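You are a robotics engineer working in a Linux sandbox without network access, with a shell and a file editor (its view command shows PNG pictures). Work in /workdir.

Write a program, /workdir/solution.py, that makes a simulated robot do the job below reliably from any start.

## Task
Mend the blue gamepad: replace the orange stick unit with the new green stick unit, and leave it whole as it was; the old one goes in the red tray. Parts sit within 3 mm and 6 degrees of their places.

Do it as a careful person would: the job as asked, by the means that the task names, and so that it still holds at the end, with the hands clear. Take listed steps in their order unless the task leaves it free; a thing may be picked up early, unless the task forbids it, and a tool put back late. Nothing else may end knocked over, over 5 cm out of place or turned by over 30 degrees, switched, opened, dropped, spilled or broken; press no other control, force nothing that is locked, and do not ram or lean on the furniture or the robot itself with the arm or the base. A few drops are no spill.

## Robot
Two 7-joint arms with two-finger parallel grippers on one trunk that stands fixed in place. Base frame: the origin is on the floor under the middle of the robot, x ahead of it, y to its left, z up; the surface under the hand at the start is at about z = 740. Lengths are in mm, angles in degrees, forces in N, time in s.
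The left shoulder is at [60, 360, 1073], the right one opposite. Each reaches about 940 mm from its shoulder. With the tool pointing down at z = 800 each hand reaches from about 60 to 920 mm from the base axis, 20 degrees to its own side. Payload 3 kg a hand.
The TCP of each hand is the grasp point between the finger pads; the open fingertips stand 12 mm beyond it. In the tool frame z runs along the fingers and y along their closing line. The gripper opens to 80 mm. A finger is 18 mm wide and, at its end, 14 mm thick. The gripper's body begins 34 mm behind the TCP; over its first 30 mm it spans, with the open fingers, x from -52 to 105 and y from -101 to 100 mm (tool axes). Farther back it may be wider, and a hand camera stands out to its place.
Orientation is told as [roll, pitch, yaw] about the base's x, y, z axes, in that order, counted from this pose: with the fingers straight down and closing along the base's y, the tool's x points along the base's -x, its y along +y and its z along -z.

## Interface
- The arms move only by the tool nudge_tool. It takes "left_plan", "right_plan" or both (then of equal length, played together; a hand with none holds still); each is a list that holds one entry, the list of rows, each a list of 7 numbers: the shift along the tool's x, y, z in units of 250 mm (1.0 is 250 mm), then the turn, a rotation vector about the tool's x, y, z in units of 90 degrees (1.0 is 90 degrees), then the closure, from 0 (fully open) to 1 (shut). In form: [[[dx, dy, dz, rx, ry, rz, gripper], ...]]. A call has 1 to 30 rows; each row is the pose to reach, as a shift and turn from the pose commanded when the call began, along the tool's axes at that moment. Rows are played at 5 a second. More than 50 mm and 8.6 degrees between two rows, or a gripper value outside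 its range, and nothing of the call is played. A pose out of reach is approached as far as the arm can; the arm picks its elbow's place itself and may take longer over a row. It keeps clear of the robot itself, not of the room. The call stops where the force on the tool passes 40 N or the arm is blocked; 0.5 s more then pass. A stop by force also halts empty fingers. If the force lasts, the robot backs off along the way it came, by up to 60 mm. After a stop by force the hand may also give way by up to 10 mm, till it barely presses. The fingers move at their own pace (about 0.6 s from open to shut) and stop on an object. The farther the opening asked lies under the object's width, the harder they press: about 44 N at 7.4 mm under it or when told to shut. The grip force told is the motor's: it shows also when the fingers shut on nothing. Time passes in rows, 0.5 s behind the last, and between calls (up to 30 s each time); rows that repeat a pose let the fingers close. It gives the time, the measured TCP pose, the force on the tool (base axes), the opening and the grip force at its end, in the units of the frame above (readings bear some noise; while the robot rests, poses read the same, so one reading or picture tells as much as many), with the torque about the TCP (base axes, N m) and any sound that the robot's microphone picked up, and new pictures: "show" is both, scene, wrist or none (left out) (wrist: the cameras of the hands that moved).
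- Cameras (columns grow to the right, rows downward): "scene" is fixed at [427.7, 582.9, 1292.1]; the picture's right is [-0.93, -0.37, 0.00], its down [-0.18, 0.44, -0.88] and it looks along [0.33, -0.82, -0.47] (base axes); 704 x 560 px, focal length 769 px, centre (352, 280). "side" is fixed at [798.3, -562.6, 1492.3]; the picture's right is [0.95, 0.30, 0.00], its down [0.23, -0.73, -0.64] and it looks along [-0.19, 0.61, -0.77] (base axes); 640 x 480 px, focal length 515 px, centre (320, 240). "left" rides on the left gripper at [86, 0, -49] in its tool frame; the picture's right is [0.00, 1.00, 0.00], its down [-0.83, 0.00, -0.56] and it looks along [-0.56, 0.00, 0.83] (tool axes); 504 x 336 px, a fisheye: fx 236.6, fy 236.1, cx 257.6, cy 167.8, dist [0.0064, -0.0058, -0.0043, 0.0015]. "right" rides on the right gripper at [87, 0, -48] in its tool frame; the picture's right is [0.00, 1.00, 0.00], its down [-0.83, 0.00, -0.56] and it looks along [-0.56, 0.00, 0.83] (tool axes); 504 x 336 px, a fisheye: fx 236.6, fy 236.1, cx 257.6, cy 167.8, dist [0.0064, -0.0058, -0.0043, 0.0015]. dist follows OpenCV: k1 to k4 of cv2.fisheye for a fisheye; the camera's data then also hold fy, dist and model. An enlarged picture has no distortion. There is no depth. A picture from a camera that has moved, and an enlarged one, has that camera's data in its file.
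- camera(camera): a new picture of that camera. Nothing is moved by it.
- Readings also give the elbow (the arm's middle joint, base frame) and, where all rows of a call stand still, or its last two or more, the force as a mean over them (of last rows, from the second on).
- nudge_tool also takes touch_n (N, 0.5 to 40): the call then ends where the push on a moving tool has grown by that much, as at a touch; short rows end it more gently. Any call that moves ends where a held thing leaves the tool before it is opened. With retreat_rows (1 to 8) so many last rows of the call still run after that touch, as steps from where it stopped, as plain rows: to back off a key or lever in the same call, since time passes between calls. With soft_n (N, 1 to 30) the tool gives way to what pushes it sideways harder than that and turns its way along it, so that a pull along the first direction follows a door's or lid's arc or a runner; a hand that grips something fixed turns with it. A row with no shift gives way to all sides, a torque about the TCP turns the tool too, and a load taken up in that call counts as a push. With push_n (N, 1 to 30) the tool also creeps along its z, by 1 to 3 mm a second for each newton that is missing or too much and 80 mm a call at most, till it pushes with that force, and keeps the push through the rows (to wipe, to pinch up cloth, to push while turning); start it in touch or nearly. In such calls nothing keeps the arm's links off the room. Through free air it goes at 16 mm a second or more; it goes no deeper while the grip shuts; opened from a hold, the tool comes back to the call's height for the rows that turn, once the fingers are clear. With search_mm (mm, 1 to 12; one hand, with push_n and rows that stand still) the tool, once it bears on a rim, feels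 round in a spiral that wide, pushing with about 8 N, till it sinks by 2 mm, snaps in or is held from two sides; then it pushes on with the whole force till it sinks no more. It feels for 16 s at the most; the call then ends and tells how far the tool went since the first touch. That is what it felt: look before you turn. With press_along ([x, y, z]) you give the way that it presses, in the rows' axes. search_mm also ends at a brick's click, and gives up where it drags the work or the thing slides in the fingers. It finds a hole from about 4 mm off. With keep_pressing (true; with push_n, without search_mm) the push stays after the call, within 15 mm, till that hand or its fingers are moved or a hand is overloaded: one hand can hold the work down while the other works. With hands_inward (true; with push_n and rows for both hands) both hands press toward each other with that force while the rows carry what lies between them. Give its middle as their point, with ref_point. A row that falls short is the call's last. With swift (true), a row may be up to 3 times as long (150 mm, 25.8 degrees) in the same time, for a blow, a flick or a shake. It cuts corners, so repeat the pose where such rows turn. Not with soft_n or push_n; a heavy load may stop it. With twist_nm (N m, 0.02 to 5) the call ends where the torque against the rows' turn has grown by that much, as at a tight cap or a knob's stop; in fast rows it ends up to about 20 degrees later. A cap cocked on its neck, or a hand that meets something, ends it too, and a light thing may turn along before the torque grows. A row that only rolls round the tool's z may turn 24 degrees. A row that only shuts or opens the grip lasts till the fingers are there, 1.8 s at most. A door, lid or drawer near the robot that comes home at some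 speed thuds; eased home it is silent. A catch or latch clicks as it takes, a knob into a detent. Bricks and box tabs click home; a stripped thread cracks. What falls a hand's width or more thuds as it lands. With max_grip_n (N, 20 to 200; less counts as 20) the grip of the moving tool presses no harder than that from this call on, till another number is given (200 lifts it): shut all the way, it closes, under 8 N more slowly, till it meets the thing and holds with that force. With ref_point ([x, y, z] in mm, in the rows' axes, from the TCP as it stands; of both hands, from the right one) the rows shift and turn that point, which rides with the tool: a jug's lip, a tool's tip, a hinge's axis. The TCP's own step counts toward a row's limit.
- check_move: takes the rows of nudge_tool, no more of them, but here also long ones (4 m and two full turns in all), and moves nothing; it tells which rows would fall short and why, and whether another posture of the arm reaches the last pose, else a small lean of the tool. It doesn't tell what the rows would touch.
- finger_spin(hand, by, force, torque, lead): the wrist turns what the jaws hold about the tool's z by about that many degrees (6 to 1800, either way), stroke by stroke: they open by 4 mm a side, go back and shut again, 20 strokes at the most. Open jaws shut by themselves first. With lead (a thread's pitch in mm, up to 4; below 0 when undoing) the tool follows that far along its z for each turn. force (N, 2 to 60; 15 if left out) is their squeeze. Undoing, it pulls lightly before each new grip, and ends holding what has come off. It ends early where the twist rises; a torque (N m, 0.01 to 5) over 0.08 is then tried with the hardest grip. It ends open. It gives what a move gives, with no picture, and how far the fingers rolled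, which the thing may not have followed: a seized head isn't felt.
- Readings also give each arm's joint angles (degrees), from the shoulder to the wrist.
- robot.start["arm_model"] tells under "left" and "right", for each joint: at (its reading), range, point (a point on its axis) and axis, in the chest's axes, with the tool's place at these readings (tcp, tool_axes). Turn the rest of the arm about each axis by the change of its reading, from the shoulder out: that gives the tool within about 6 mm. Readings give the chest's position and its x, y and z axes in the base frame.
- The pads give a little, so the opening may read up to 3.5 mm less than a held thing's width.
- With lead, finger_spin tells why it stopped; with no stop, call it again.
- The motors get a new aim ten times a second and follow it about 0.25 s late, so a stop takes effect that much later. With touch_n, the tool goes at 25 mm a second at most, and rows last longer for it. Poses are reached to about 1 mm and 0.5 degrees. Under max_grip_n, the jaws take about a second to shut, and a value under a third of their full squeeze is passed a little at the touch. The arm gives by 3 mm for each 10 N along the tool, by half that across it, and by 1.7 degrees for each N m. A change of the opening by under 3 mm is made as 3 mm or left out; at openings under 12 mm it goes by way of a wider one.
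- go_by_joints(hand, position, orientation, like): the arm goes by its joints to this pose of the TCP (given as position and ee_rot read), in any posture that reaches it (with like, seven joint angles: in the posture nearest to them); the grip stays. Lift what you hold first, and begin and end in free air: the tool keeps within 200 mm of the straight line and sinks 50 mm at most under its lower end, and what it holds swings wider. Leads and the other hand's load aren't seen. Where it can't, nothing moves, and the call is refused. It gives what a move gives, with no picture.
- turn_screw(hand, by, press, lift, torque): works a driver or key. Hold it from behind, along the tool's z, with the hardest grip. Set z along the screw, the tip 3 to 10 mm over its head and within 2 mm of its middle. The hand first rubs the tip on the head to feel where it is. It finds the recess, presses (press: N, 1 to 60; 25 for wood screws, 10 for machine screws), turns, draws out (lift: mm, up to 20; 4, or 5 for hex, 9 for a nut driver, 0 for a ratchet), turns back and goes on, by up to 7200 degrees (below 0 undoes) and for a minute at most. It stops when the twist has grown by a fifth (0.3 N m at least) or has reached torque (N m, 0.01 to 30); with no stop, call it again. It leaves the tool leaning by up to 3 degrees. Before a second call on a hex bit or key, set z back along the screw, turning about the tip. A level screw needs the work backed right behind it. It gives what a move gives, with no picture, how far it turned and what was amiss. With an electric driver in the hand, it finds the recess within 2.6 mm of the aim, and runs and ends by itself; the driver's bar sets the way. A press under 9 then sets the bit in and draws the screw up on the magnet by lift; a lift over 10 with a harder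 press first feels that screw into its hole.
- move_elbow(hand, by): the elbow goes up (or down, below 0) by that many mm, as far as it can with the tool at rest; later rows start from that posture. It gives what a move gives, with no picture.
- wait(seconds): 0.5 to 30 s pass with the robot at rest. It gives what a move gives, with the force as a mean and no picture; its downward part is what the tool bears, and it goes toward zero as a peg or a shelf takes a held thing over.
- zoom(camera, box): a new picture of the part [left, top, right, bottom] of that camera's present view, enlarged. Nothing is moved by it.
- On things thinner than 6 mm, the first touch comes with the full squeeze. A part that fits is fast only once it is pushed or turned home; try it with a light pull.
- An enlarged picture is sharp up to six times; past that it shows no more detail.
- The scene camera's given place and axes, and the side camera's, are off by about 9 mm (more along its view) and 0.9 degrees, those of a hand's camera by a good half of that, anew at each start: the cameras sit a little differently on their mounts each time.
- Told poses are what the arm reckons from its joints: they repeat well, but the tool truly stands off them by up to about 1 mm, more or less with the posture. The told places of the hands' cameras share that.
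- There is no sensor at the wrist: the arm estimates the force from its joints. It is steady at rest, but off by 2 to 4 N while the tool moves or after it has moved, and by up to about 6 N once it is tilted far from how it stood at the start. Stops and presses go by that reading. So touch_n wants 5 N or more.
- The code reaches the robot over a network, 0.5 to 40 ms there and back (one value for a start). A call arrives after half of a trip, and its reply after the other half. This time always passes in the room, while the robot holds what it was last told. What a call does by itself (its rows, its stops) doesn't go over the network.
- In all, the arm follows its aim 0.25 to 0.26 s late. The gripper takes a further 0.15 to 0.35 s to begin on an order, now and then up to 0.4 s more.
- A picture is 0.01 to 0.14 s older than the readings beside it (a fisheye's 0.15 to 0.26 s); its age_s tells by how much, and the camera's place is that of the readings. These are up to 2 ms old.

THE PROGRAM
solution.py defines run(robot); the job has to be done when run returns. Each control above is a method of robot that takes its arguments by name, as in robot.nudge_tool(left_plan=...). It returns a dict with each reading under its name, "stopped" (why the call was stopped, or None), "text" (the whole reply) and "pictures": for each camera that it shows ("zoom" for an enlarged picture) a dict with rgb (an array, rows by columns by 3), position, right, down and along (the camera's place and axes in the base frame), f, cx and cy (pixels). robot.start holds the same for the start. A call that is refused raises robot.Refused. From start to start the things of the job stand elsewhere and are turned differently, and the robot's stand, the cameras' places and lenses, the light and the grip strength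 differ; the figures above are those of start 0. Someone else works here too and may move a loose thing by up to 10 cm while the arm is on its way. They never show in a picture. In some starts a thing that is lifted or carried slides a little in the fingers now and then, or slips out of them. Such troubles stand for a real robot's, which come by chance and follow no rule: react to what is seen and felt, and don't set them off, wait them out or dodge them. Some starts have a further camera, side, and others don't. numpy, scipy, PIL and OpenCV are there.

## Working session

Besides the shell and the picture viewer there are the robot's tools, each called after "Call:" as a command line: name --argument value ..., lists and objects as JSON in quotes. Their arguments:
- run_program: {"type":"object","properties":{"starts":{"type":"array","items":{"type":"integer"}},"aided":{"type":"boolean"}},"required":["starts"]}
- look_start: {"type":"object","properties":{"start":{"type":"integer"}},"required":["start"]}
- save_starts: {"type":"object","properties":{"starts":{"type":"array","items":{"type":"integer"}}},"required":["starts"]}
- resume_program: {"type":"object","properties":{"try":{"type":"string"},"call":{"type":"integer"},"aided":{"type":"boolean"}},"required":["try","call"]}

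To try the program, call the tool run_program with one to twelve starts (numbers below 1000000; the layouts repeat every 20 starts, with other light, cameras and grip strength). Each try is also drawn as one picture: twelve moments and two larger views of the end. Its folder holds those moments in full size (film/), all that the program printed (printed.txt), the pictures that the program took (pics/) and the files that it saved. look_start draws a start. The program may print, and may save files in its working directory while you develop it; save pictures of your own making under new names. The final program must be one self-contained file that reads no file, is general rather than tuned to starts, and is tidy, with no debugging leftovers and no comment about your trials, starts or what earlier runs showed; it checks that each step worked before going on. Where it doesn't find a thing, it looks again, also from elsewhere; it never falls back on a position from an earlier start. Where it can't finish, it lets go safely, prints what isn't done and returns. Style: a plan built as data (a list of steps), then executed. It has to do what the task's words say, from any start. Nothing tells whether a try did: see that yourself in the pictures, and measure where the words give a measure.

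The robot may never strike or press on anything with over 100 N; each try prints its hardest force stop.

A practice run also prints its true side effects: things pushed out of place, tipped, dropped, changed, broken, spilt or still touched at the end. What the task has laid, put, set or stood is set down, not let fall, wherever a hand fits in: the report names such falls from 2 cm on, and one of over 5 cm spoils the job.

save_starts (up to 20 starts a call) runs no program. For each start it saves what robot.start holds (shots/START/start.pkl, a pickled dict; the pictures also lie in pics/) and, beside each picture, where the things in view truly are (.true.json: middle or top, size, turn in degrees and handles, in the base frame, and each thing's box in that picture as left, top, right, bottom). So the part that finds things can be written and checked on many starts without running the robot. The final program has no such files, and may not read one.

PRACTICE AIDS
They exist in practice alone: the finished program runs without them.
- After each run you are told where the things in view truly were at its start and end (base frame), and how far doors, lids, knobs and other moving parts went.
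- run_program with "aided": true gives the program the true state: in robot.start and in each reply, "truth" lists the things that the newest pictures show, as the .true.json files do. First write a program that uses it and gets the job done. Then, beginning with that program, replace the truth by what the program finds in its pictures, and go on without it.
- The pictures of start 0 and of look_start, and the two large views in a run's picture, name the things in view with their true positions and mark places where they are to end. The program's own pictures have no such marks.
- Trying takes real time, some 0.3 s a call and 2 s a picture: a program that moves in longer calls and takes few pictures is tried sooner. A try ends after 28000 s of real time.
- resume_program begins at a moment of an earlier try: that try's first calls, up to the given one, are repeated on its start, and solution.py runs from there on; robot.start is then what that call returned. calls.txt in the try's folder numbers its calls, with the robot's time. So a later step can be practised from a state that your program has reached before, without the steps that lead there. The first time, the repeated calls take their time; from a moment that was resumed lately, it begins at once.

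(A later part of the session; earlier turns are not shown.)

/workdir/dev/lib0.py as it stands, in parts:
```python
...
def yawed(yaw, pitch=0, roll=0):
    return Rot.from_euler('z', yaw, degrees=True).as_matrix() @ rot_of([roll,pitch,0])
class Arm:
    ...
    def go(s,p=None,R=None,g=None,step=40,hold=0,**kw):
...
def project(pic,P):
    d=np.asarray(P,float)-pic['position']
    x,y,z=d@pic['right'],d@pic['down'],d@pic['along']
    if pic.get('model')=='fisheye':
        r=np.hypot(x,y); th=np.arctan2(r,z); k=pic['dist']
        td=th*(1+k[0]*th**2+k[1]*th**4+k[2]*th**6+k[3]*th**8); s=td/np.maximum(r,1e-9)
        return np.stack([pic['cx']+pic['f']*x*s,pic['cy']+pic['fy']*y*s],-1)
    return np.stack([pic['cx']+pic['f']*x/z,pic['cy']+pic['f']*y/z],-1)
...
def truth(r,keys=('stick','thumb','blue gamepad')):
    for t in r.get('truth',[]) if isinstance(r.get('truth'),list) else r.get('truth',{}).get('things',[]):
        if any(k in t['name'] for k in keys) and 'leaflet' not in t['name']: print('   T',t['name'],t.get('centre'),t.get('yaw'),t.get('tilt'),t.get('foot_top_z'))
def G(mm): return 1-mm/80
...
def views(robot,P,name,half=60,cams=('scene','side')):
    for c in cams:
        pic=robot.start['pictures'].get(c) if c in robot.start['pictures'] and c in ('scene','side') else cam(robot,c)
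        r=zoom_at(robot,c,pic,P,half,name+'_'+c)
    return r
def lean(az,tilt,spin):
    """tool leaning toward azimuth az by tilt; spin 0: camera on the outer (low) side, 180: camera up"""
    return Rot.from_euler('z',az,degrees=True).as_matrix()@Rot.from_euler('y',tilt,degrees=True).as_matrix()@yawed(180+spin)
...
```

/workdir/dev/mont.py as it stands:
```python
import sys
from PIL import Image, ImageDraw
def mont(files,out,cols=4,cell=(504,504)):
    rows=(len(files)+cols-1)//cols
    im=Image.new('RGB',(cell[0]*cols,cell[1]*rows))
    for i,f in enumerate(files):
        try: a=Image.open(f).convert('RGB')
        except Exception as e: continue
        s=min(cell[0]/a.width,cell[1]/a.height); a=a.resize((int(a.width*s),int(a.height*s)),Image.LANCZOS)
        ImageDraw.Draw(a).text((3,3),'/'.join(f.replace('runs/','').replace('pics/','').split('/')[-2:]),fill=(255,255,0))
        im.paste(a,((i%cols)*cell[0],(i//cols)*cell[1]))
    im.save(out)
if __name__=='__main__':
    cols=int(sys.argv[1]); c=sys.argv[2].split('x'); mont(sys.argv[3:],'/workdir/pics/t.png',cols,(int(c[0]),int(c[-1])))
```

View /workdir/pics/t.png

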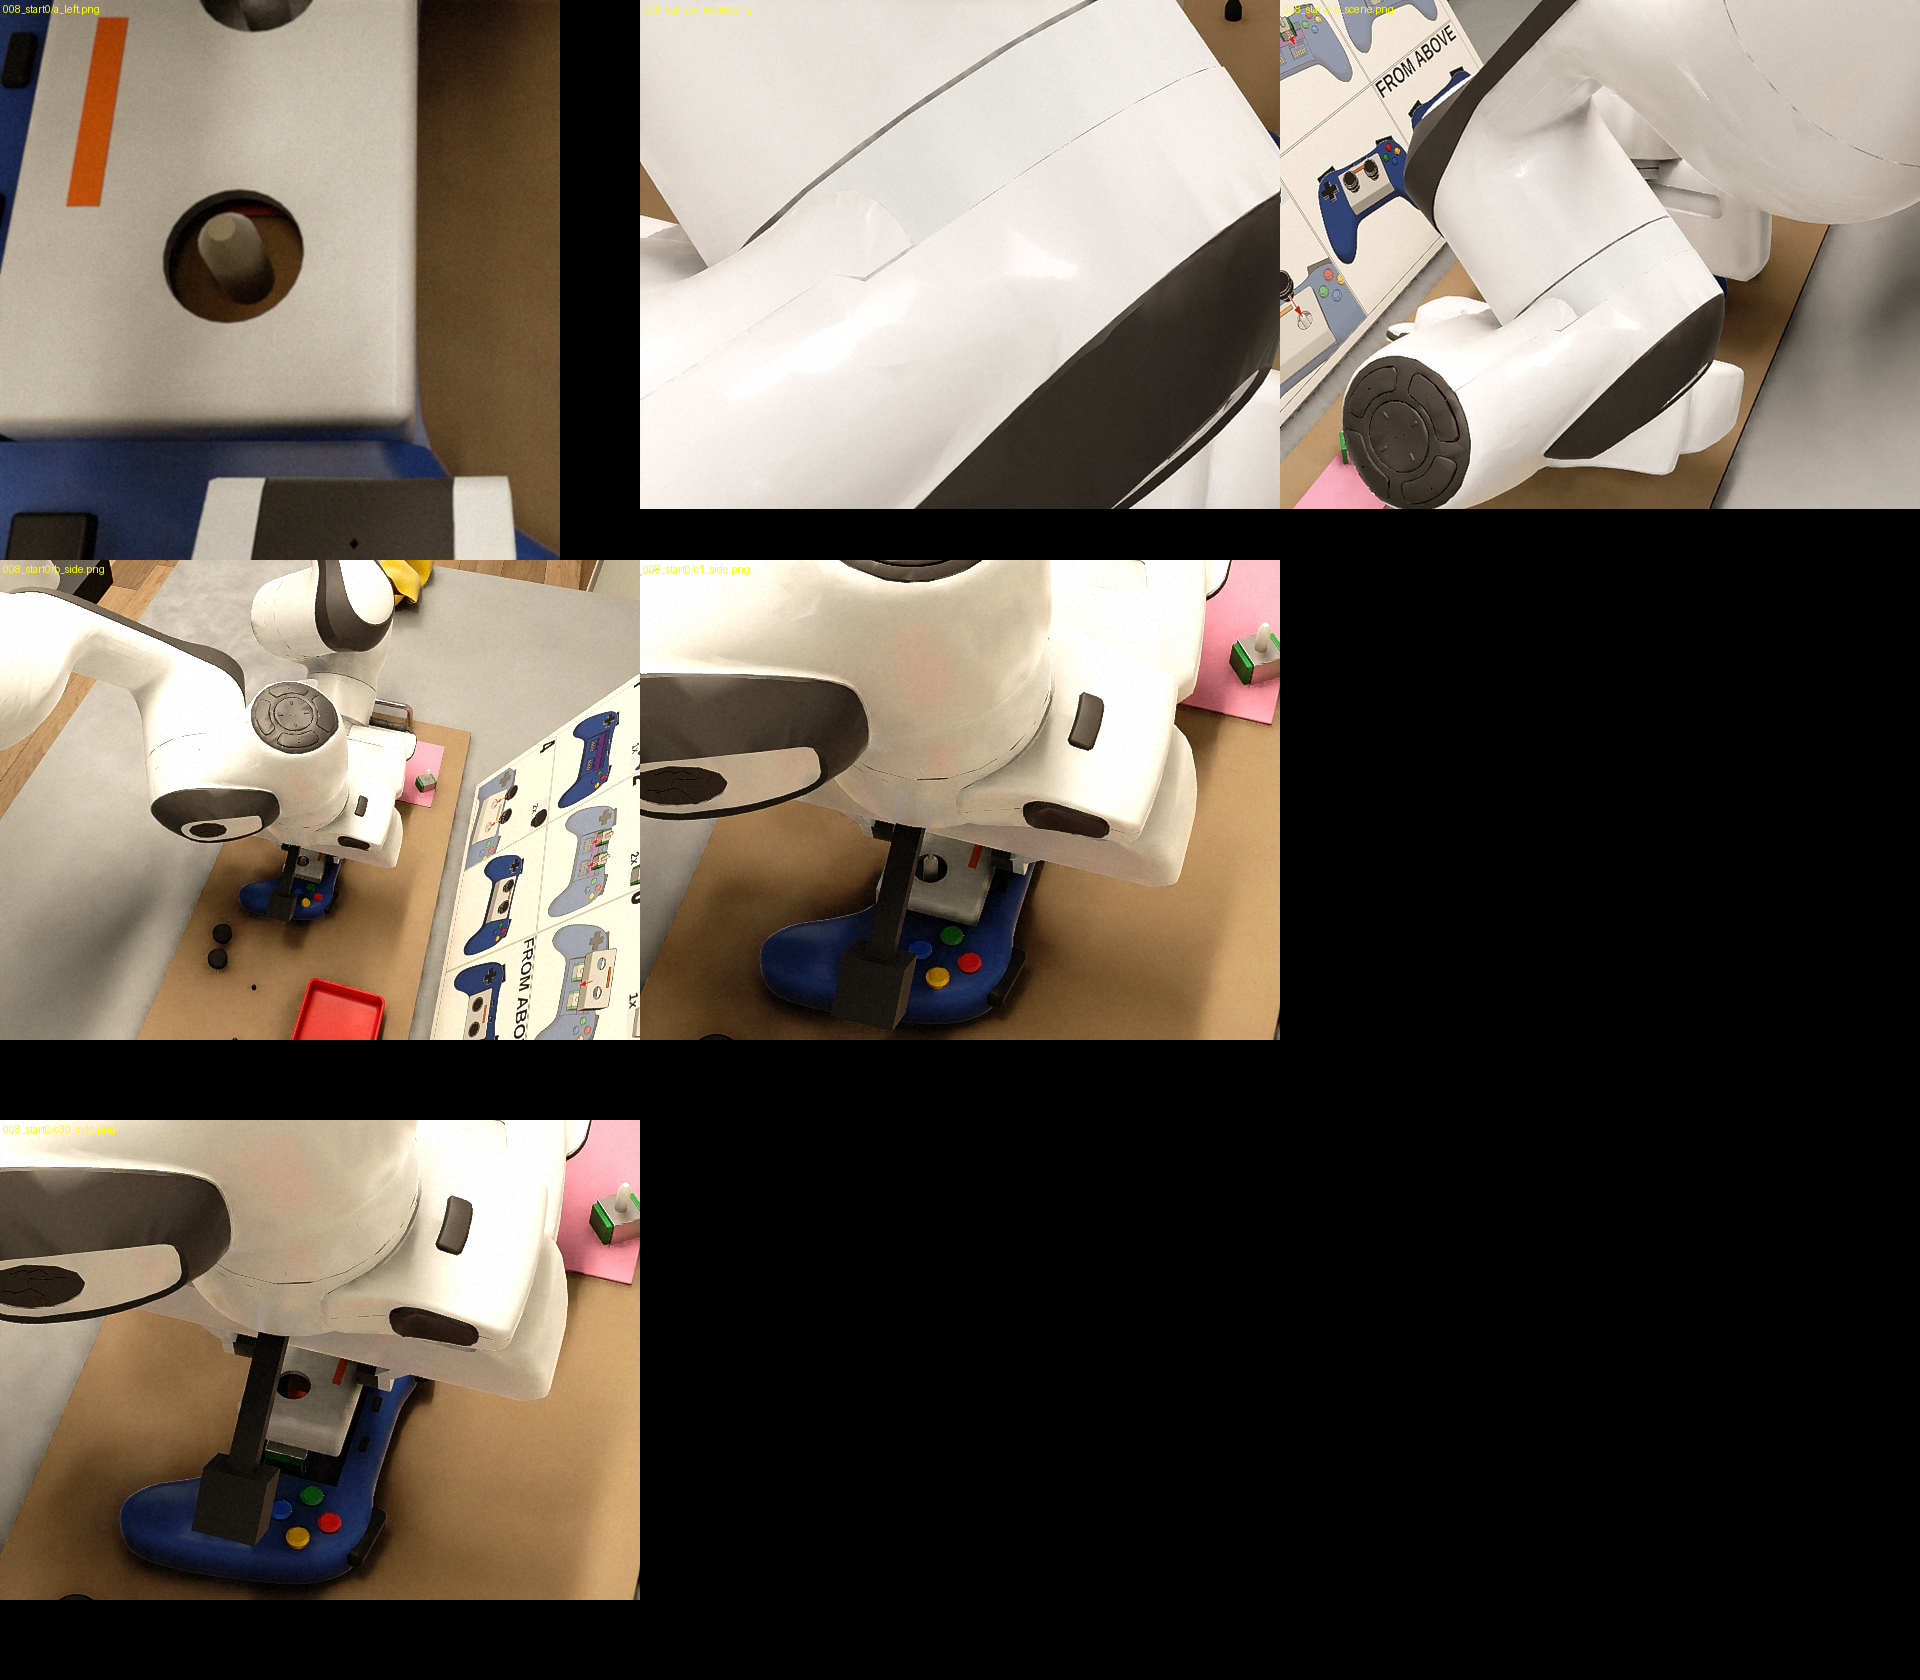

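```bash
cd /workdir; cat dev/lib0.py > solution.py; cat >> solution.py <<'E'
def run(robot):
    L=Arm(robot,'left'); Rr=Arm(robot,'right')
    Rr.g=1; L.g=1
    RR=lean(-90,15,0)
    Rr.go([679,-53,830],R=RR)
    views(robot,[679,-50,800],'a',cams=('right',),half=90)
    Rr.go([765,-100,830],step=20)
    Rr.go([765,-100,778],step=20)
    Rr.go([765,-100,768],step=2,touch_n=5)
    Rr.go(g=G(56),hold=3)
    Rr.go([765,-100,830])
    views(robot,[765,-100,760],'b',cams=('right',),half=70)
    truth(views(robot,[676,-50,770],'c',cams=('left',),half=90))
    Rr.go([676,-40,830],g=G(28))
    views(robot,[676,-50,770],'d',cams=('right','side'),half=60)
    Rr.go([675.5,-35,779],step=10,touch_n=6)
    views(robot,[676,-50,770],'e',cams=('right','left'),half=80)
    Rr.go(g=1,hold=4,max_grip_n=45)
    for dz in (1,2,3,4,5,6,8,10,14,30):
        r=Rr.go([675.5,-35,779+dz],step=2,hold=2)
        print('    left',r['left_position'],r['left_ft_force'])
        truth(views(robot,[676,-50,790],f'c{dz}',cams=('side',)),keys=('orange','gamepad'))
        if r['stopped']: break
E
```

```text
(no output)
```

Call:
resume_program --try "runs/008_start0" --call 75 --aided true

```text
start 0: the program ran to its end; ended at 95 s after 53 calls; force stops 0; side effects: mend pad is still touched; mend worn is still touched; picture: runs/009_start0/film.png
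truly, at the start (base frame, mm): green stick unit middle [787.0, 112.0, 763.0], turned 38.0 degrees; black thumb grip middle [676.0, -32.0, 787.0], turned -90.0 degrees; black thumb grip middle [676.0, -67.0, 787.0], turned -90.0 degrees; stick cover middle [679.0, -50.0, 771.0], turned -90.0 degrees; mend tray top [760.0, -245.0, 750.0], turned -90.0 degrees; red tray middle [760.0, -245.0, 757.0], turned -90.0 degrees; blue gamepad middle [672.0, -50.0, 760.0], turned -90.0 degrees; brown work board middle [700.0, -50.0, 762.0], turned -90.0 degrees; blue jack plug middle [788.0, -476.0, 746.0], turned -90.0 degrees; yellow jack plug middle [816.0, -494.0, 746.0], turned -90.0 degrees; blue gamepad leaflet middle [947.0, -74.0, 873.0], turned -90.0 degrees; blue patch lead middle [653.0, -578.0, 742.0]; yellow patch lead middle [678.0, -578.0, 742.0]; white patch lead middle [704.0, -578.0, 742.0]; white jack plug middle [844.0, -512.0, 746.0], turned -90.0 degrees; red patch lead middle [731.0, -578.0, 742.0]
truly, at the end (base frame, mm): green stick unit middle [787.0, 112.0, 763.0], turned 38.0 degrees; green stick unit middle [675.0, -68.0, 772.0], turned -91.0 degrees; black thumb grip middle [620.0, -200.0, 754.0], turned -90.0 degrees; black thumb grip middle [614.0, -170.0, 754.0], turned -90.0 degrees; stick cover middle [765.0, -98.0, 755.0], turned -90.0 degrees; orange stick unit middle [676.0, -33.0, 796.0], turned -91.0 degrees; mend tray top [760.0, -245.0, 750.0], turned -90.0 degrees; blue gamepad middle [671.0, -50.0, 760.0], turned -91.0 degrees; brown work board middle [700.0, -50.0, 762.0], turned -90.0 degrees; red tray middle [760.0, -245.0, 757.0], turned -90.0 degrees; blue gamepad leaflet middle [947.0, -74.0, 873.0], turned -90.0 degrees
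 turn about the tool's z of: [210.0, -170.0]"]
    left [663.2, 3.2, 785.4] [-1.3, -2.2, 24.6]
   T orange stick unit [676.0, -33.0, 772.0] -91.0 1 [757.0, 788.0]
   T blue gamepad [671.0, -50.0, 760.0] -91.0 0 [746.0, 775.0]
right -> [675.5 -35.  784. ] at [675.8 -34.9 785.5] [0.1, -15.0, 89.9] F [-3.1, -1.1, 3.0] open 4.7 44.0 stopped None t 86.7
      ["right joints allow a turn about the tool's z of: [210.0, -170.0]"]
    left [663.3, 3.2, 785.4] [-1.2, -2.2, 24.7]
   T orange stick unit [676.0, -33.0, 772.0] -91.0 1 [757.0, 788.0]
   T blue gamepad [671.0, -50.0, 760.0] -91.0 0 [746.0, 775.0]
right -> [675.5 -35.  785. ] at [675.7 -34.9 785.5] [0.1, -15.0, 89.9] F [-1.1, -0.7, 1.7] open 4.7 44.0 stopped None t 88.0
      ["right joints allow a turn about the tool's z of: [210.0, -170.0]"]
    left [663.3, 3.2, 785.4] [-1.2, -2.2, 24.8]
   T orange stick unit [676.0, -33.0, 772.0] -91.0 1 [757.0, 788.0]
   T blue gamepad [671.0, -50.0, 760.0] -91.0 0 [746.0, 775.0]
right -> [675.5 -35.  787. ] at [675.8 -34.9 787. ] [0.2, -14.9, 89.9] F [-2.7, -1.7, 1.0] open 4.7 44.1 stopped None t 89.4
      ["right joints allow a turn about the tool's z of: [210.0, -170.0]"]
    left [663.4, 3.2, 785.4] [-1.3, -2.2, 24.9]
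   T orange stick unit [676.0, -33.0, 774.0] -91.0 1 [758.0, 789.0]
   T blue gamepad [671.0, -50.0, 760.0] -91.0 0 [746.0, 775.0]
right -> [675.5 -35.  789. ] at [675.5 -34.8 788.2] [0.2, -15.0, 89.9] F [-2.6, -1.3, 0.5] open 4.7 44.4 stopped None t 90.8
      ["right joints allow a turn about the tool's z of: [210.0, -170.0]"]
    left [663.4, 3.2, 785.4] [-1.2, -2.1, 24.8]
   T orange stick unit [675.0, -33.0, 775.0] -91.0 1 [759.0, 791.0]
   T blue gamepad [671.0, -50.0, 760.0] -91.0 0 [746.0, 775.0]
right -> [675.5 -35.  793. ] at [675.7 -35.3 792.5] [0.2, -14.9, 89.9] F [-1.7, -1.6, 0.2] open 4.7 44.4 stopped None t 92.3
      ["right joints allow a turn about the tool's z of: [210.0, -170.0]"]
    left [663.4, 3.2, 785.4] [-1.3, -2.2, 24.6]
   T orange stick unit [676.0, -33.0, 779.0] -91.0 0 [764.0, 795.0]
   T blue gamepad [671.0, -50.0, 760.0] -91.0 0 [746.0, 775.0]
right -> [675.5 -35.  809. ] at [676.1 -35.1 809. ] [0.2, -15.0, 89.9] F [-0.1, -1.8, 1.1] open 4.7 44.2 stopped None t 95.1
      ["right joints allow a turn about the tool's z of: [210.0, -170.0]"]
    left [663.4, 3.2, 785.4] [-1.3, -2.1, 24.7]
   T orange stick unit [676.0, -33.0, 796.0] -91.0 0 [780.0, 811.0]
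   T blue gamepad [671.0, -50.0, 760.0] -91.0 0 [746.0, 775.0]
```

```bash
cd /workdir; d=runs/009_start0; grep -v -e "^      \[\"[a-z]* joints allow[^,]*,[^,]*$" -e "green" $d/printed.txt | head -30 | cut -c1-170; grep heard $d/printed.txt; python3 dev/mont.py 4 504 $d/{a,b,c,d,e}_*.png $d/c30_*; tail -1 $d/calls.txt
```

```text
right -> [679. -53. 830.] at [678.5 -54.  830.3] [-0.1, -15.1, 90.1] F [-0.4, -0.4, -0.6] open 43.0 43.8 stopped None t 64.9
right -> [ 765. -100.  830.] at [ 764.2 -100.8  829.4] [0.0, -15.1, 90.1] F [-0.7, -1.1, 0.7] open 43.0 43.7 stopped None t 66.8
right -> [ 765. -100.  778.] at [ 764.8 -101.2  778.2] [-0.1, -15.1, 90.1] F [-0.6, -0.9, 0.7] open 43.0 43.6 stopped None t 68.0
right -> [ 765. -100.  768.] at [ 764.3 -100.6  774.4] [0.0, -15.1, 90.1] F [-0.9, -0.8, 0.5] open 43.0 44.5 stopped stopped in row 4 (right hand): the force on the tool 
      ["right joints allow a turn about the tool's z of: [210.0, -150.0]", "stopped in row 4 (right hand): the force on the tool changed by as much as was asked; the comm
right -> [ 764.3 -100.6  774.4] at [ 765.7 -100.9  774. ] [0.1, -15.0, 89.7] F [3.7, 1.1, -0.9] open 55.4 0.0 stopped None t 70.8
right -> [ 765. -100.  830.] at [765.2 -99.9 829.1] [0.3, -14.9, 89.8] F [-0.9, -0.2, 0.9] open 55.9 0.0 stopped None t 71.7
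   T black thumb grip [620.0, -200.0, 754.0] -90.0 0 [746.0, 762.0]
   T black thumb grip [614.0, -170.0, 754.0] -90.0 0 [746.0, 762.0]
   T stick cover [765.0, -98.0, 755.0] -90.0 0 [746.0, 765.0]
   T orange stick unit [675.0, -33.0, 772.0] -91.0 0 [757.0, 788.0]
   T blue gamepad [670.0, -50.0, 760.0] -91.0 0 [746.0, 775.0]
right -> [676. -40. 830.] at [676.6 -40.2 830.2] [0.2, -15.0, 89.9] F [0.0, -0.1, -0.8] open 27.8 0.0 stopped None t 73.8
right -> [675.5 -35.  779. ] at [675.8 -35.3 786.2] [0.2, -14.9, 89.9] F [-1.0, -1.1, 0.1] open 27.8 0.0 stopped stopped in row 6 (right hand): the force on the tool chan
      ["right joints allow a turn about the tool's z of: [210.0, -170.0]", "stopped in row 6 (right hand): the force on the tool changed by as much as was asked; the comm
right -> [675.8 -35.3 786.2] at [675.9 -35.  785.7] [0.3, -14.9, 89.9] F [-3.9, -0.7, 0.9] open 4.7 44.2 stopped None t 79.3
right -> [675.5 -35.  780. ] at [675.8 -35.  785.7] [0.1, -15.0, 89.9] F [-6.9, -2.9, 10.7] open 4.7 44.4 stopped None t 81.1
    left [663.1, 3.2, 785.4] [-1.2, -2.2, 24.3]
   T orange stick unit [676.0, -33.0, 772.0] -91.0 1 [757.0, 788.0]
   T blue gamepad [671.0, -50.0, 760.0] -91.0 0 [746.0, 775.0]
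right -> [675.5 -35.  781. ] at [675.8 -34.9 785.5] [0.1, -15.0, 89.9] F [-6.0, -2.5, 8.6] open 4.7 44.4 stopped None t 82.5
    left [663.1, 3.2, 785.4] [-1.2, -2.2, 24.5]
   T orange stick unit [676.0, -33.0, 772.0] -91.0 1 [757.0, 788.0]
   T blue gamepad [671.0, -50.0, 760.0] -91.0 0 [746.0, 775.0]
right -> [675.5 -35.  782. ] at [675.8 -34.9 785.5] [0.1, -15.0, 89.9] F [-5.1, -2.1, 6.7] open 4.7 43.9 stopped None t 83.9
    left [663.2, 3.2, 785.4] [-1.3, -2.2, 24.6]
   T orange stick unit [676.0, -33.0, 772.0] -91.0 1 [757.0, 788.0]
   T blue gamepad [671.0, -50.0, 760.0] -91.0 0 [746.0, 775.0]
right -> [675.5 -35.  783. ] at [675.8 -34.9 785.5] [0.1, -15.0, 89.9] F [-4.3, -1.5, 4.8] open 4.7 43.9 stopped None t 85.3
    left [663.2, 3.2, 785.4] [-1.3, -2.2, 24.6]
128 95.2 s zoom
```

View /workdir/pics/t.png

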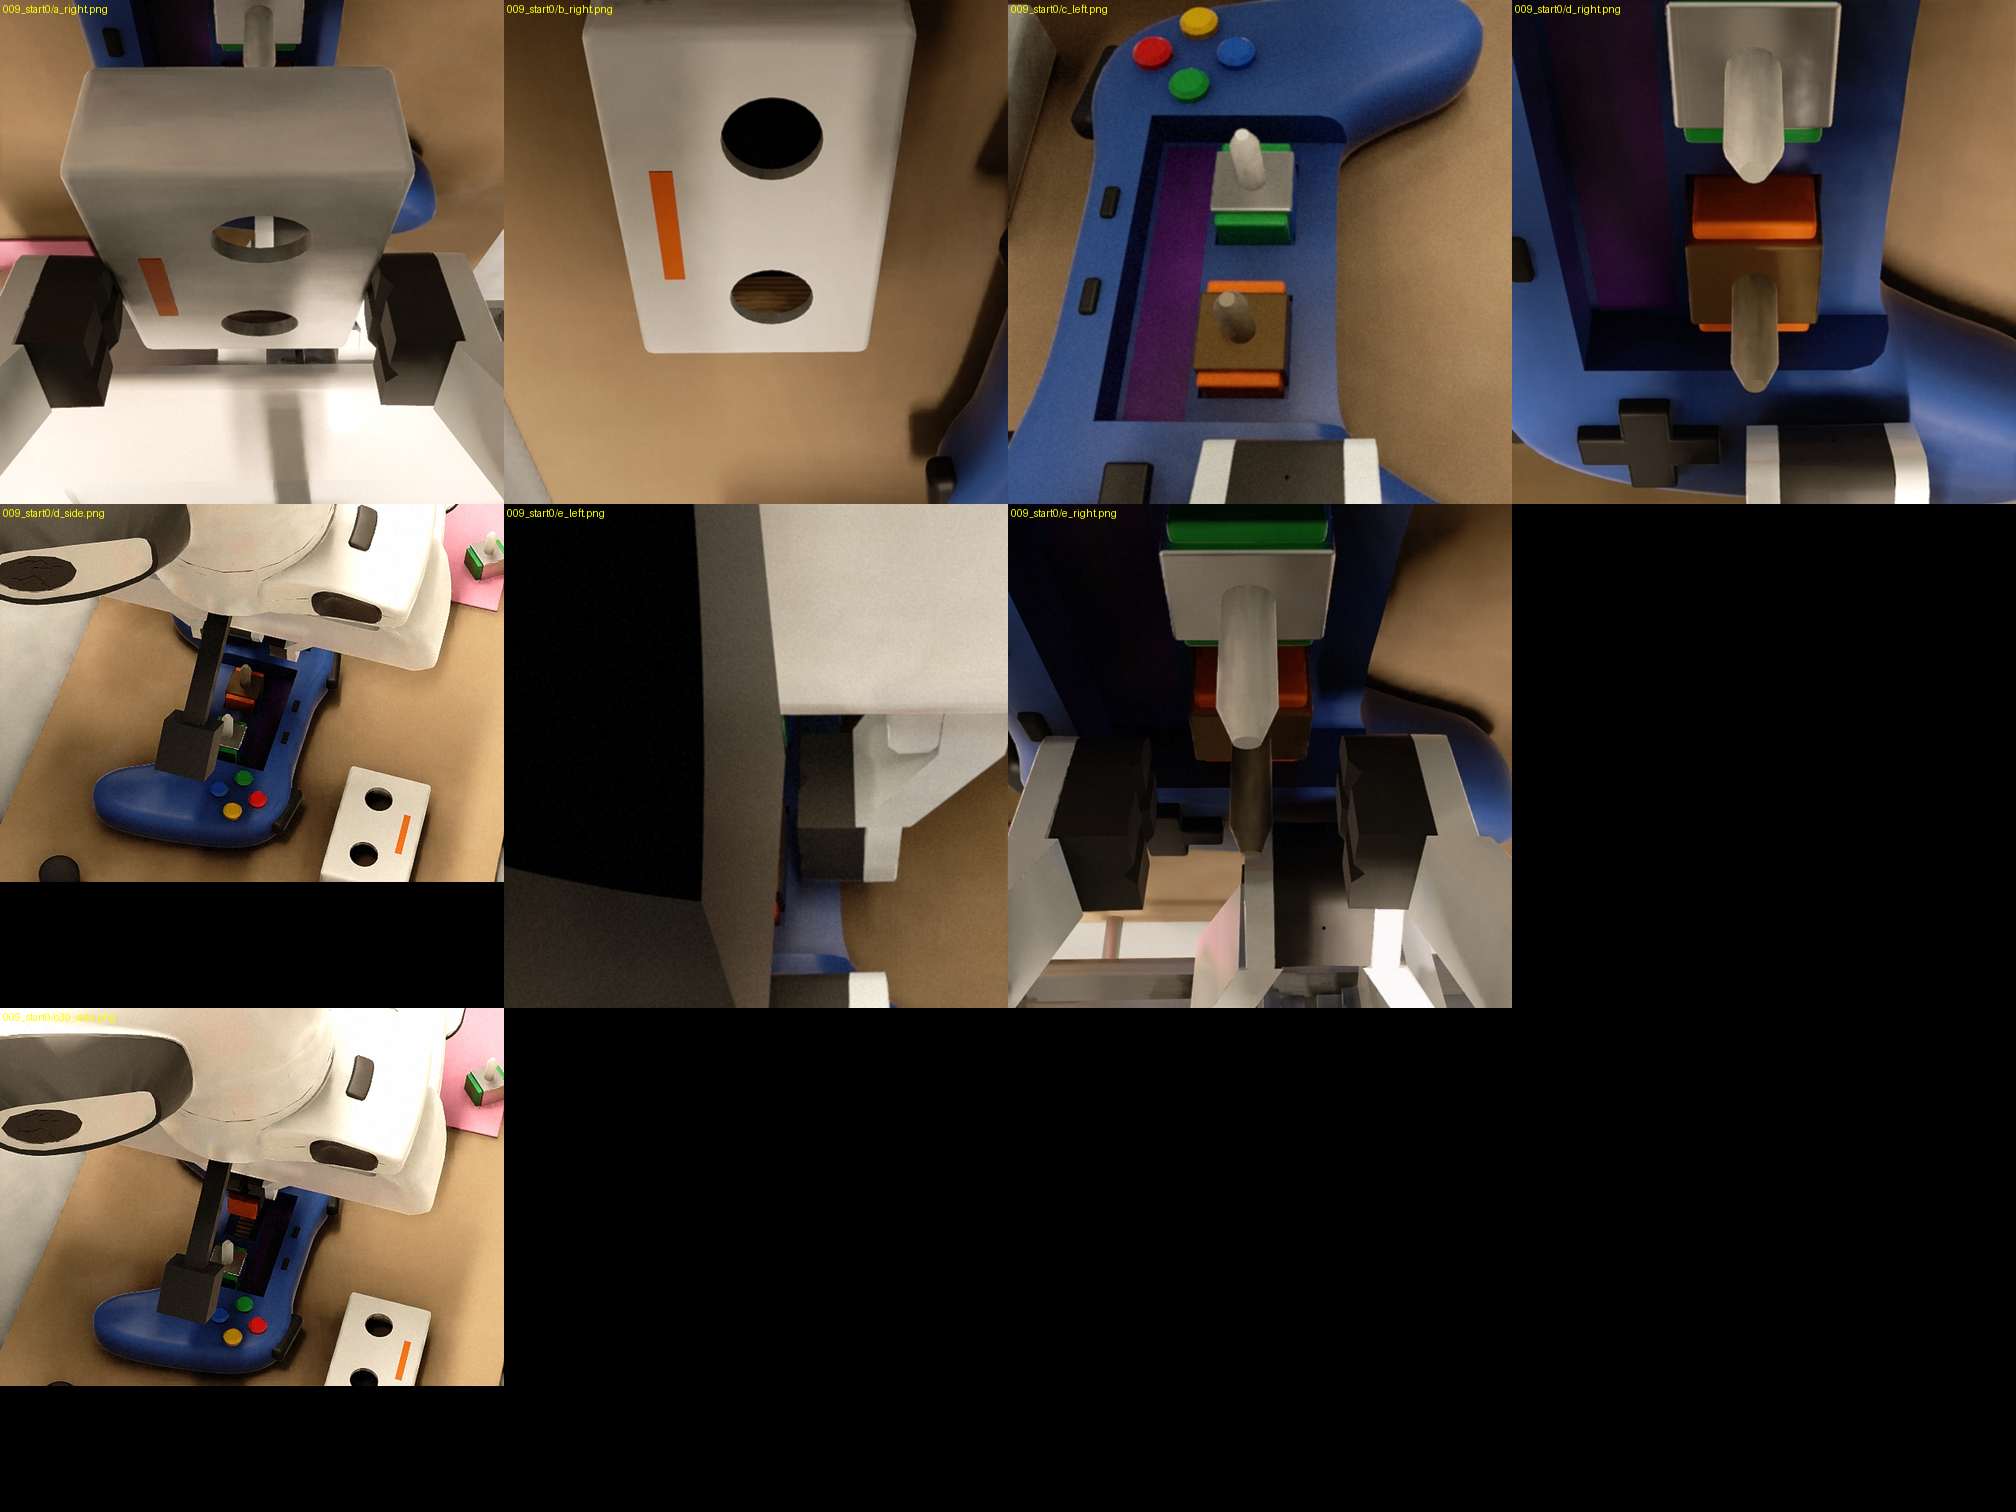

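```bash
cd /workdir; cat >> dev/lib0.py <<'E'
def thing(r,name):
    return [t for t in r['truth'] if t['name']==name]
def shot(robot,arm,name,P=None,half=70,raw=True,box=None):
    r=robot.camera(camera=arm.side); pic=r['pictures'][arm.side]
    keep={k:v for k,v in r.items() if k not in('pictures','text')}
    if raw: pic['reading']=keep; pickle.dump(pic,open(name+'_raw.pkl','wb'))
    if P is not None or box is not None:
        if box is None:
            u,v=project(pic,P); H,W=pic['rgb'].shape[:2]
            u=min(max(u,half),W-half); v=min(max(v,half),H-half); box=[int(u-half),int(v-half),int(u+half),int(v+half)]
        z=robot.zoom(camera=arm.side,box=box)['pictures']['zoom']; z['reading']=keep; z['box']=box
        pickle.dump(z,open(name+'.pkl','wb'))
    return r
def aim(P,R,dist):
    c=np.array([86,0,-49.])+dist*np.array([-.56,0,.83])
    return np.array(P,float)-R@c
E
cat dev/lib0.py > solution.py; cat >> solution.py <<'E'
def run(robot):
    L=Arm(robot,'left'); Rr=Arm(robot,'right')
    b=np.array(thing(robot.start,'brown work board')[0]['centre']); C=np.array([b[0]-21,b[1],778])
    L.go([480,b[1]+380,1000])
    Rr.go([C[0]-40,C[1]-120,980])
    shot(robot,Rr,'f80',box=[60,180,450,330])
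    Rr.go(g=G(40),hold=3); shot(robot,Rr,'f40',box=[150,190,370,310])
    Rr.go(g=1,hold=3); shot(robot,Rr,'f0',box=[200,200,320,300])
    Rr.go(g=0,hold=3)
    for i,(R,d) in enumerate([(yawed(0),170),(lean(180,25,0),170),(yawed(45),170),(yawed(135),170),(yawed(180),170),(lean(-90,20,0),170),(lean(180,25,-90),170),(yawed(90),220),(yawed(90),170)]):
        Rr.go(aim(C,R,d),R=R,hold=1)
        shot(robot,Rr,f'c{i}',C,half=105 if d<200 else 85)
    Rr.go(aim([b[0]-40,b[1]-195,750],yawed(90),170),hold=1); shot(robot,Rr,'peg0',[b[0]-40,b[1]-195,750],half=80)
    Rr.go(aim([b[0]-40,b[1]-195,750],yawed(0),170),R=yawed(0),hold=1); shot(robot,Rr,'peg1',[b[0]-40,b[1]-195,750],half=80)
    Rr.go([C[0]-100,C[1]-330,980])
    L.go([C[0]-40,C[1]+150,980])
    r=shot(robot,L,'lf80',box=[60,180,450,330])
    L.go(g=1,hold=3); shot(robot,L,'lf0',box=[200,200,320,300]); L.go(g=0,hold=3)
    for i,(R,d) in enumerate([(yawed(0),170),(yawed(-90),170),(lean(180,25,0),170)]):
        L.go(aim(C,R,d),R=R,hold=1)
        shot(robot,L,f'l{i}',C,half=105)
    U=[t for t in thing(r,'green stick unit') if t['centre'][2]<768]
    if U:
        U=np.array(U[0]['centre']); R=lean(180,10,0)
        L.go(aim(U,R,190),R=R,hold=1); shot(robot,L,'u0',U,half=42)
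        R=yawed(0); L.go(aim(U,R,140)-[20,0,0],R=R,hold=1); shot(robot,L,'u1',U,half=42)
E
```

```text
(no output)
```

Call:
run_program --starts '[0,1,2,3,7,9,10,12,15,18]' --aided true

```text
start 0: the program ran to its end; ended at 46 s after 67 calls; force stops 0; side effects: none; picture: runs/010_start0/film.png
truly, at the start (base frame, mm): green stick unit middle [787.0, 112.0, 763.0], turned 38.0 degrees; black thumb grip middle [676.0, -32.0, 787.0], turned -90.0 degrees; black thumb grip middle [676.0, -67.0, 787.0], turned -90.0 degrees; stick cover middle [679.0, -50.0, 771.0], turned -90.0 degrees; mend tray top [760.0, -245.0, 750.0], turned -90.0 degrees; red tray middle [760.0, -245.0, 757.0], turned -90.0 degrees; blue gamepad middle [672.0, -50.0, 760.0], turned -90.0 degrees; brown work board middle [700.0, -50.0, 762.0], turned -90.0 degrees; blue jack plug middle [788.0, -476.0, 746.0], turned -90.0 degrees; yellow jack plug middle [816.0, -494.0, 746.0], turned -90.0 degrees; blue gamepad leaflet middle [947.0, -74.0, 873.0], turned -90.0 degrees; blue patch lead middle [653.0, -578.0, 742.0]; yellow patch lead middle [678.0, -578.0, 742.0]; white patch lead middle [704.0, -578.0, 742.0]; white jack plug middle [844.0, -512.0, 746.0], turned -90.0 degrees; red patch lead middle [731.0, -578.0, 742.0]
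truly, at the end (base frame, mm): green stick unit middle [787.0, 112.0, 763.0], turned 38.0 degrees; black thumb grip middle [676.0, -32.0, 787.0], turned -90.0 degrees; black thumb grip middle [676.0, -67.0, 787.0], turned -90.0 degrees; stick cover middle [679.0, -50.0, 771.0], turned -90.0 degrees; mend tray top [760.0, -245.0, 750.0], turned -90.0 degrees; blue gamepad middle [672.0, -50.0, 760.0], turned -90.0 degrees; brown work board middle [700.0, -50.0, 762.0], turned -90.0 degrees; red tray middle [760.0, -245.0, 757.0], turned -90.0 degrees; blue gamepad leaflet middle [947.0, -74.0, 873.0], turned -90.0 degrees; yellow cloth middle [649.0, 501.0, 763.0], its own corners [[648.0, 508.0, 741.0], [619.0, 407.0, 741.0], [632.0, 477.0, 800.0], [670.0, 619.0, 741.0]], 22% lying open
rn about the tool's z of: [0.0, -320.0]"]
right -> [ 579. -380.  980.] at [668.7 -43.9 836.4] [22.7, 7.5, -123.8] F [-2.6, 0.1, 2.7] open 80.0 0.0 stopped None t 34.4
      ['right hand out of reach, approached as far as the arm can: row 1 (row 1: joint 2, 7 at its end (1 is at the shoulder); short by 24.0 mm and 1.0 degrees)', "right joints allow a turn about the tool's z of: [0.0, -320.0]"]
left -> [639. 100. 980.] at [623.8 121.2 981.9] [0.1, 0.1, -0.1] F [-1.2, -0.4, -1.3] open 80.0 0.1 stopped None t 36.5
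      ['left hand out of reach, approached as far as the arm can: row 8 (row 8: the arm would meet the other arm; short by 26.0 mm and 0.0 degrees)', "left joints allow a turn about the tool's z of: [0.0, 0.0]"]
left -> [639. 100. 980.] at [623.7 121.4 981.9] [0.1, 0.1, 0.0] F [-2.0, -0.6, -1.4] open 0.0 33.8 stopped None t 38.5
      ["left joints allow a turn about the tool's z of: [0.0, 0.0]"]
left -> [639. 100. 980.] at [623.7 121.4 981.9] [0.1, 0.1, 0.0] F [-2.0, -0.6, -1.4] open 79.7 0.1 stopped None t 40.4
      ["left joints allow a turn about the tool's z of: [0.0, 0.0]"]
left -> [669.8 -50.  870.1] at [623.7 121.4 981.9] [0.1, 0.1, 0.0] F [-2.1, -0.5, -1.4] open 79.7 0.0 stopped None t 41.1
      ['left hand out of reach, approached as far as the arm can: row 1 (row 1: the arm would meet the other arm; short by 38.0 mm and 0.0 degrees)', "left joints allow a turn about the tool's z of: [0.0, 0.0]"]
left -> [679.  -40.8 870.1] at [623.7 121.4 981.9] [0.1, 0.1, -1.1] F [-2.0, -0.3, -1.1] open 79.7 0.0 stopped None t 41.9
      ['left hand out of reach, approached as far as the arm can: row 1 (row 1: the arm would meet the other arm; short by 1.0 mm and 7.0 degrees)', "left joints allow a turn about the tool's z of: [0.0, 0.0]"]
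left -> [631.7 -50.  857.6] at [623.7 121.4 981.9] [0.1, 0.1, -1.0] F [-2.0, -0.3, -1.1] open 79.7 0.1 stopped None t 42.6
      ['left hand out of reach, approached as far as the arm can: row 1 (row 1: the arm would meet the other arm; short by 4.0 mm and 8.0 degrees)', "left joints allow a turn about the tool's z of: [0.0, 0.0]"]
left -> [748.  112.  866.5] at [735.4 281.5 940.2] [-0.1, 15.1, -1.2] F [0.1, -0.9, -1.4] open 79.7 0.0 stopped None t 44.5
      ["left joints allow a turn about the tool's z of: [230.0, -120.0]"]
left -> [774.6 112.  830.2] at [744.9 281.6 896.4] [0.0, 25.1, -0.9] F [0.7, -0.8, 0.9] open 79.7 0.1 stopped None t 45.7
      ["left joints allow a turn about the tool's z of: [230.0, -120.0]"]

start 1: the program ran to its end; ended at 51 s after 67 calls; force stops 0; side effects: none; picture: runs/010_start1/film.png
truly, at the start (base frame, mm): green stick unit middle [772.0, 44.0, 761.0], turned -173.0 degrees; black thumb grip middle [626.0, -132.0, 787.0], turned -90.0 degrees; black thumb grip middle [626.0, -167.0, 787.0], turned -90.0 degrees; stick cover middle [629.0, -150.0, 771.0], turned -90.0 degrees; mend tray top [710.0, -345.0, 750.0], turned -90.0 degrees; red tray middle [710.0, -345.0, 757.0], turned -90.0 degrees; blue gamepad middle [622.0, -150.0, 760.0], turned -90.0 degrees; brown work board middle [650.0, -150.0, 762.0], turned -90.0 degrees; yellow cloth middle [599.0, 401.0, 763.0], its own corners [[598.0, 408.0, 741.0], [569.0, 307.0, 741.0], [582.0, 377.0, 800.0], [620.0, 519.0, 741.0]], 22% lying open; blue jack plug middle [738.0, -576.0, 746.0], turned -90.0 degrees; blue patch lead middle [603.0, -678.0, 742.0]; yellow patch lead middle [628.0, -678.0, 742.0]; yellow jack plug middle [766.0, -594.0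, 746.0], turned -90.0 degrees; white patch lead middle [654.0, -678.0, 742.0]
truly, at the end (base frame, mm): green stick unit middle [772.0, 44.0, 761.0], turned -173.0 degrees; black thumb grip middle [626.0, -132.0, 787.0], turned -90.0 degrees; black thumb grip middle [626.0, -167.0, 787.0], turned -90.0 degrees; stick cover middle [629.0, -150.0, 771.0], turned -90.0 degrees; mend tray top [710.0, -345.0, 750.0], turned -90.0 degrees; blue gamepad middle [622.0, -150.0, 760.0], turned -90.0 degrees; brown work board middle [650.0, -150.0, 762.0], turned -90.0 degrees; red tray middle [710.0, -345.0, 757.0], turned -90.0 degrees; blue gamepad leaflet middle [915.0, -140.0, 873.0], turned -91.0 degrees; yellow cloth middle [599.0, 401.0, 763.0], its own corners [[598.0, 408.0, 741.0], [569.0, 307.0, 741.0], [582.0, 377.0, 800.0], [620.0, 519.0, 741.0]], 22% lying open; blue jack plug middle [738.0, -576.0, 746.0], turned -90.0 degrees
 the arm can: row 1 (row 1: joint 7 at its end (1 is at the shoulder); short by 1.0 mm and 8.0 degrees)', "right joints allow a turn about the tool's z of: [0.0, -360.0]"]
right -> [ 529. -480.  980.] at [ 630.1 -151.5  836.4] [21.1, 9.2, -136.9] F [-1.6, 0.1, 0.5] open 79.5 0.0 stopped None t 36.1
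      ['right hand out of reach, approached as far as the arm can: row 1 (row 1: joint 7 at its end (1 is at the shoulder); short by 32.0 mm and 0.0 degrees)', "right joints allow a turn about the tool's z of: [0.0, -320.0]"]
left -> [589.   0. 980.] at [531.2 120.  990.5] [0.1, 0.1, 0.0] F [1.1, -0.1, -0.2] open 79.9 0.0 stopped None t 37.4
      ['left hand out of reach, approached as far as the arm can: row 4 (row 4: the arm would meet the other arm; short by 24.0 mm and 0.0 degrees)', "left joints allow a turn about the tool's z of: [0.0, -90.0]"]
left -> [589.   0. 980.] at [531.2 120.1 990.1] [0.0, 0.0, 0.0] F [0.5, 0.2, 0.1] open 0.0 32.4 stopped None t 39.4
      ["left joints allow a turn about the tool's z of: [0.0, -90.0]"]
left -> [589.   0. 980.] at [531.2 120.1 990.1] [0.0, 0.0, 0.0] F [0.4, 0.2, 0.2] open 79.9 0.0 stopped None t 41.4
      ["left joints allow a turn about the tool's z of: [0.0, -90.0]"]
left -> [ 619.8 -150.   870.1] at [531.2 120.1 990.1] [0.0, 0.0, 0.0] F [0.4, 0.2, 0.2] open 79.9 0.0 stopped None t 42.1
      ['left hand out of reach, approached as far as the arm can: row 1 (row 1: the arm would meet the other arm; short by 38.0 mm and 0.0 degrees)', "left joints allow a turn about the tool's z of: [0.0, -90.0]"]
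left -> [ 629.  -140.8  870.1] at [540.6 129.1 990.6] [-0.2, 0.2, -90.1] F [0.4, 0.0, 0.0] open 79.9 0.0 stopped None t 45.3
      ["left joints allow a turn about the tool's z of: [140.0, -180.0]"]
left -> [ 581.7 -150.   857.6] at [513.1 123.9 983.4] [5.1, -14.7, -39.1] F [1.6, -0.1, 0.0] open 79.9 0.1 stopped None t 47.4
      ['left hand out of reach, approached as far as the arm can: row 8 (row 8: the arm would meet the other arm; short by 4.0 mm and 8.0 degrees)', "left joints allow a turn about the tool's z of: [130.0, 0.0]"]
left -> [733.   44.  864.5] at [751.4 186.  979.4] [4.9, 0.5, -37.9] F [-0.3, -0.1, 0.7] open 79.9 0.1 stopped None t 49.6
      ["left joints allow a turn about the tool's z of: [200.0, -150.0]"]
left -> [759.6  44.  828.2] at [769.1 176.1 939.3] [5.3, 10.2, -36.9] F [0.7, 1.2, 1.0] open 79.9 0.1 stopped None t 50.8
      ["left joints allow a turn about the tool's z of: [200.0, -150.0]"]

start 2: the program ran to its end; ended at 46 s after 67 calls; force stops 2, the hardest at 40 N; side effects: none; picture: runs/010_start2/film.png
truly, at the start (base frame, mm): green stick unit middle [759.0, 45.0, 761.0], turned -22.0 degrees; black thumb grip middle [676.0, 118.0, 787.0], turned -90.0 degrees; black thumb grip middle [676.0, 83.0, 787.0], turned -90.0 degrees; stick cover middle [679.0, 100.0, 771.0], turned -90.0 degrees; mend tray top [760.0, -95.0, 750.0], turned -90.0 degrees; red tray middle [760.0, -95.0, 757.0], turned -90.0 degrees; blue gamepad middle [671.0, 100.0, 760.0], turned -90.0 degrees; blue jack plug middle [788.0, -326.0, 746.0], turned -90.0 degrees; brown work board middle [700.0, 100.0, 762.0], turned -90.0 degrees; blue patch lead middle [653.0, -428.0, 742.0]; yellow jack plug middle [816.0, -344.0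, 746.0], turned -90.0 degrees; yellow patch lead middle [679.0, -428.0, 742.0]
truly, at the end (base frame, mm): green stick unit middle [759.0, 45.0, 761.0], turned -22.0 degrees; black thumb grip middle [676.0, 118.0, 787.0], turned -90.0 degrees; black thumb grip middle [676.0, 83.0, 787.0], turned -90.0 degrees; stick cover middle [679.0, 100.0, 771.0], turned -90.0 degrees; mend tray top [760.0, -95.0, 750.0], turned -90.0 degrees; blue gamepad middle [671.0, 100.0, 760.0], turned -90.0 degrees; brown work board middle [700.0, 100.0, 762.0], turned -90.0 degrees; red tray middle [760.0, -95.0, 757.0], turned -90.0 degrees; blue gamepad leaflet middle [965.0, 154.0, 873.0], turned -93.0 degrees
pped None t 39.0
      ["left joints allow a turn about the tool's z of: [250.0, -40.0]"]
left -> [669.8 100.  870.1] at [650.9 196.6 939.6] [0.0, 0.4, 0.3] F [0.0, 0.5, 0.5] open 80.0 0.0 stopped stopped in row 4 (left hand): the force on the tool passed its limit at 40 N (the readings are from after the stop) (hand on the other arm); the commanded pose is now the measured one t 42.0
      ['left hand out of reach, approached as far as the arm can: row 3 (row 3: the arm would meet the other arm; short by 28.0 mm and 0.0 degrees)', "left joints allow a turn about the tool's z of: [0.0, -10.0]", 'stops so far: 1, the hardest at 40 N', 'stopped in row 4 (left hand): the force on the tool passed its limit at 40 N (the readings are from after the stop) (hand on the other arm); the commanded pose is now the measured one']
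left -> [679.  109.2 870.1] at [656.9 190.4 936.2] [-0.9, 0.3, -7.7] F [5.4, 5.4, 7.6] open 80.0 0.1 stopped None t 42.9
      ['left hand out of reach, approached as far as the arm can: row 2 (row 2: the arm would meet the other arm; short by 8.0 mm and 6.0 degrees)', "left joints allow a turn about the tool's z of: [0.0, -10.0]", 'stops so far: 1, the hardest at 40 N']
left -> [631.7 100.  857.6] at [656.2 187.7 935.8] [0.0, -1.1, -2.9] F [0.5, 6.2, 7.2] open 80.0 0.0 stopped None t 43.9
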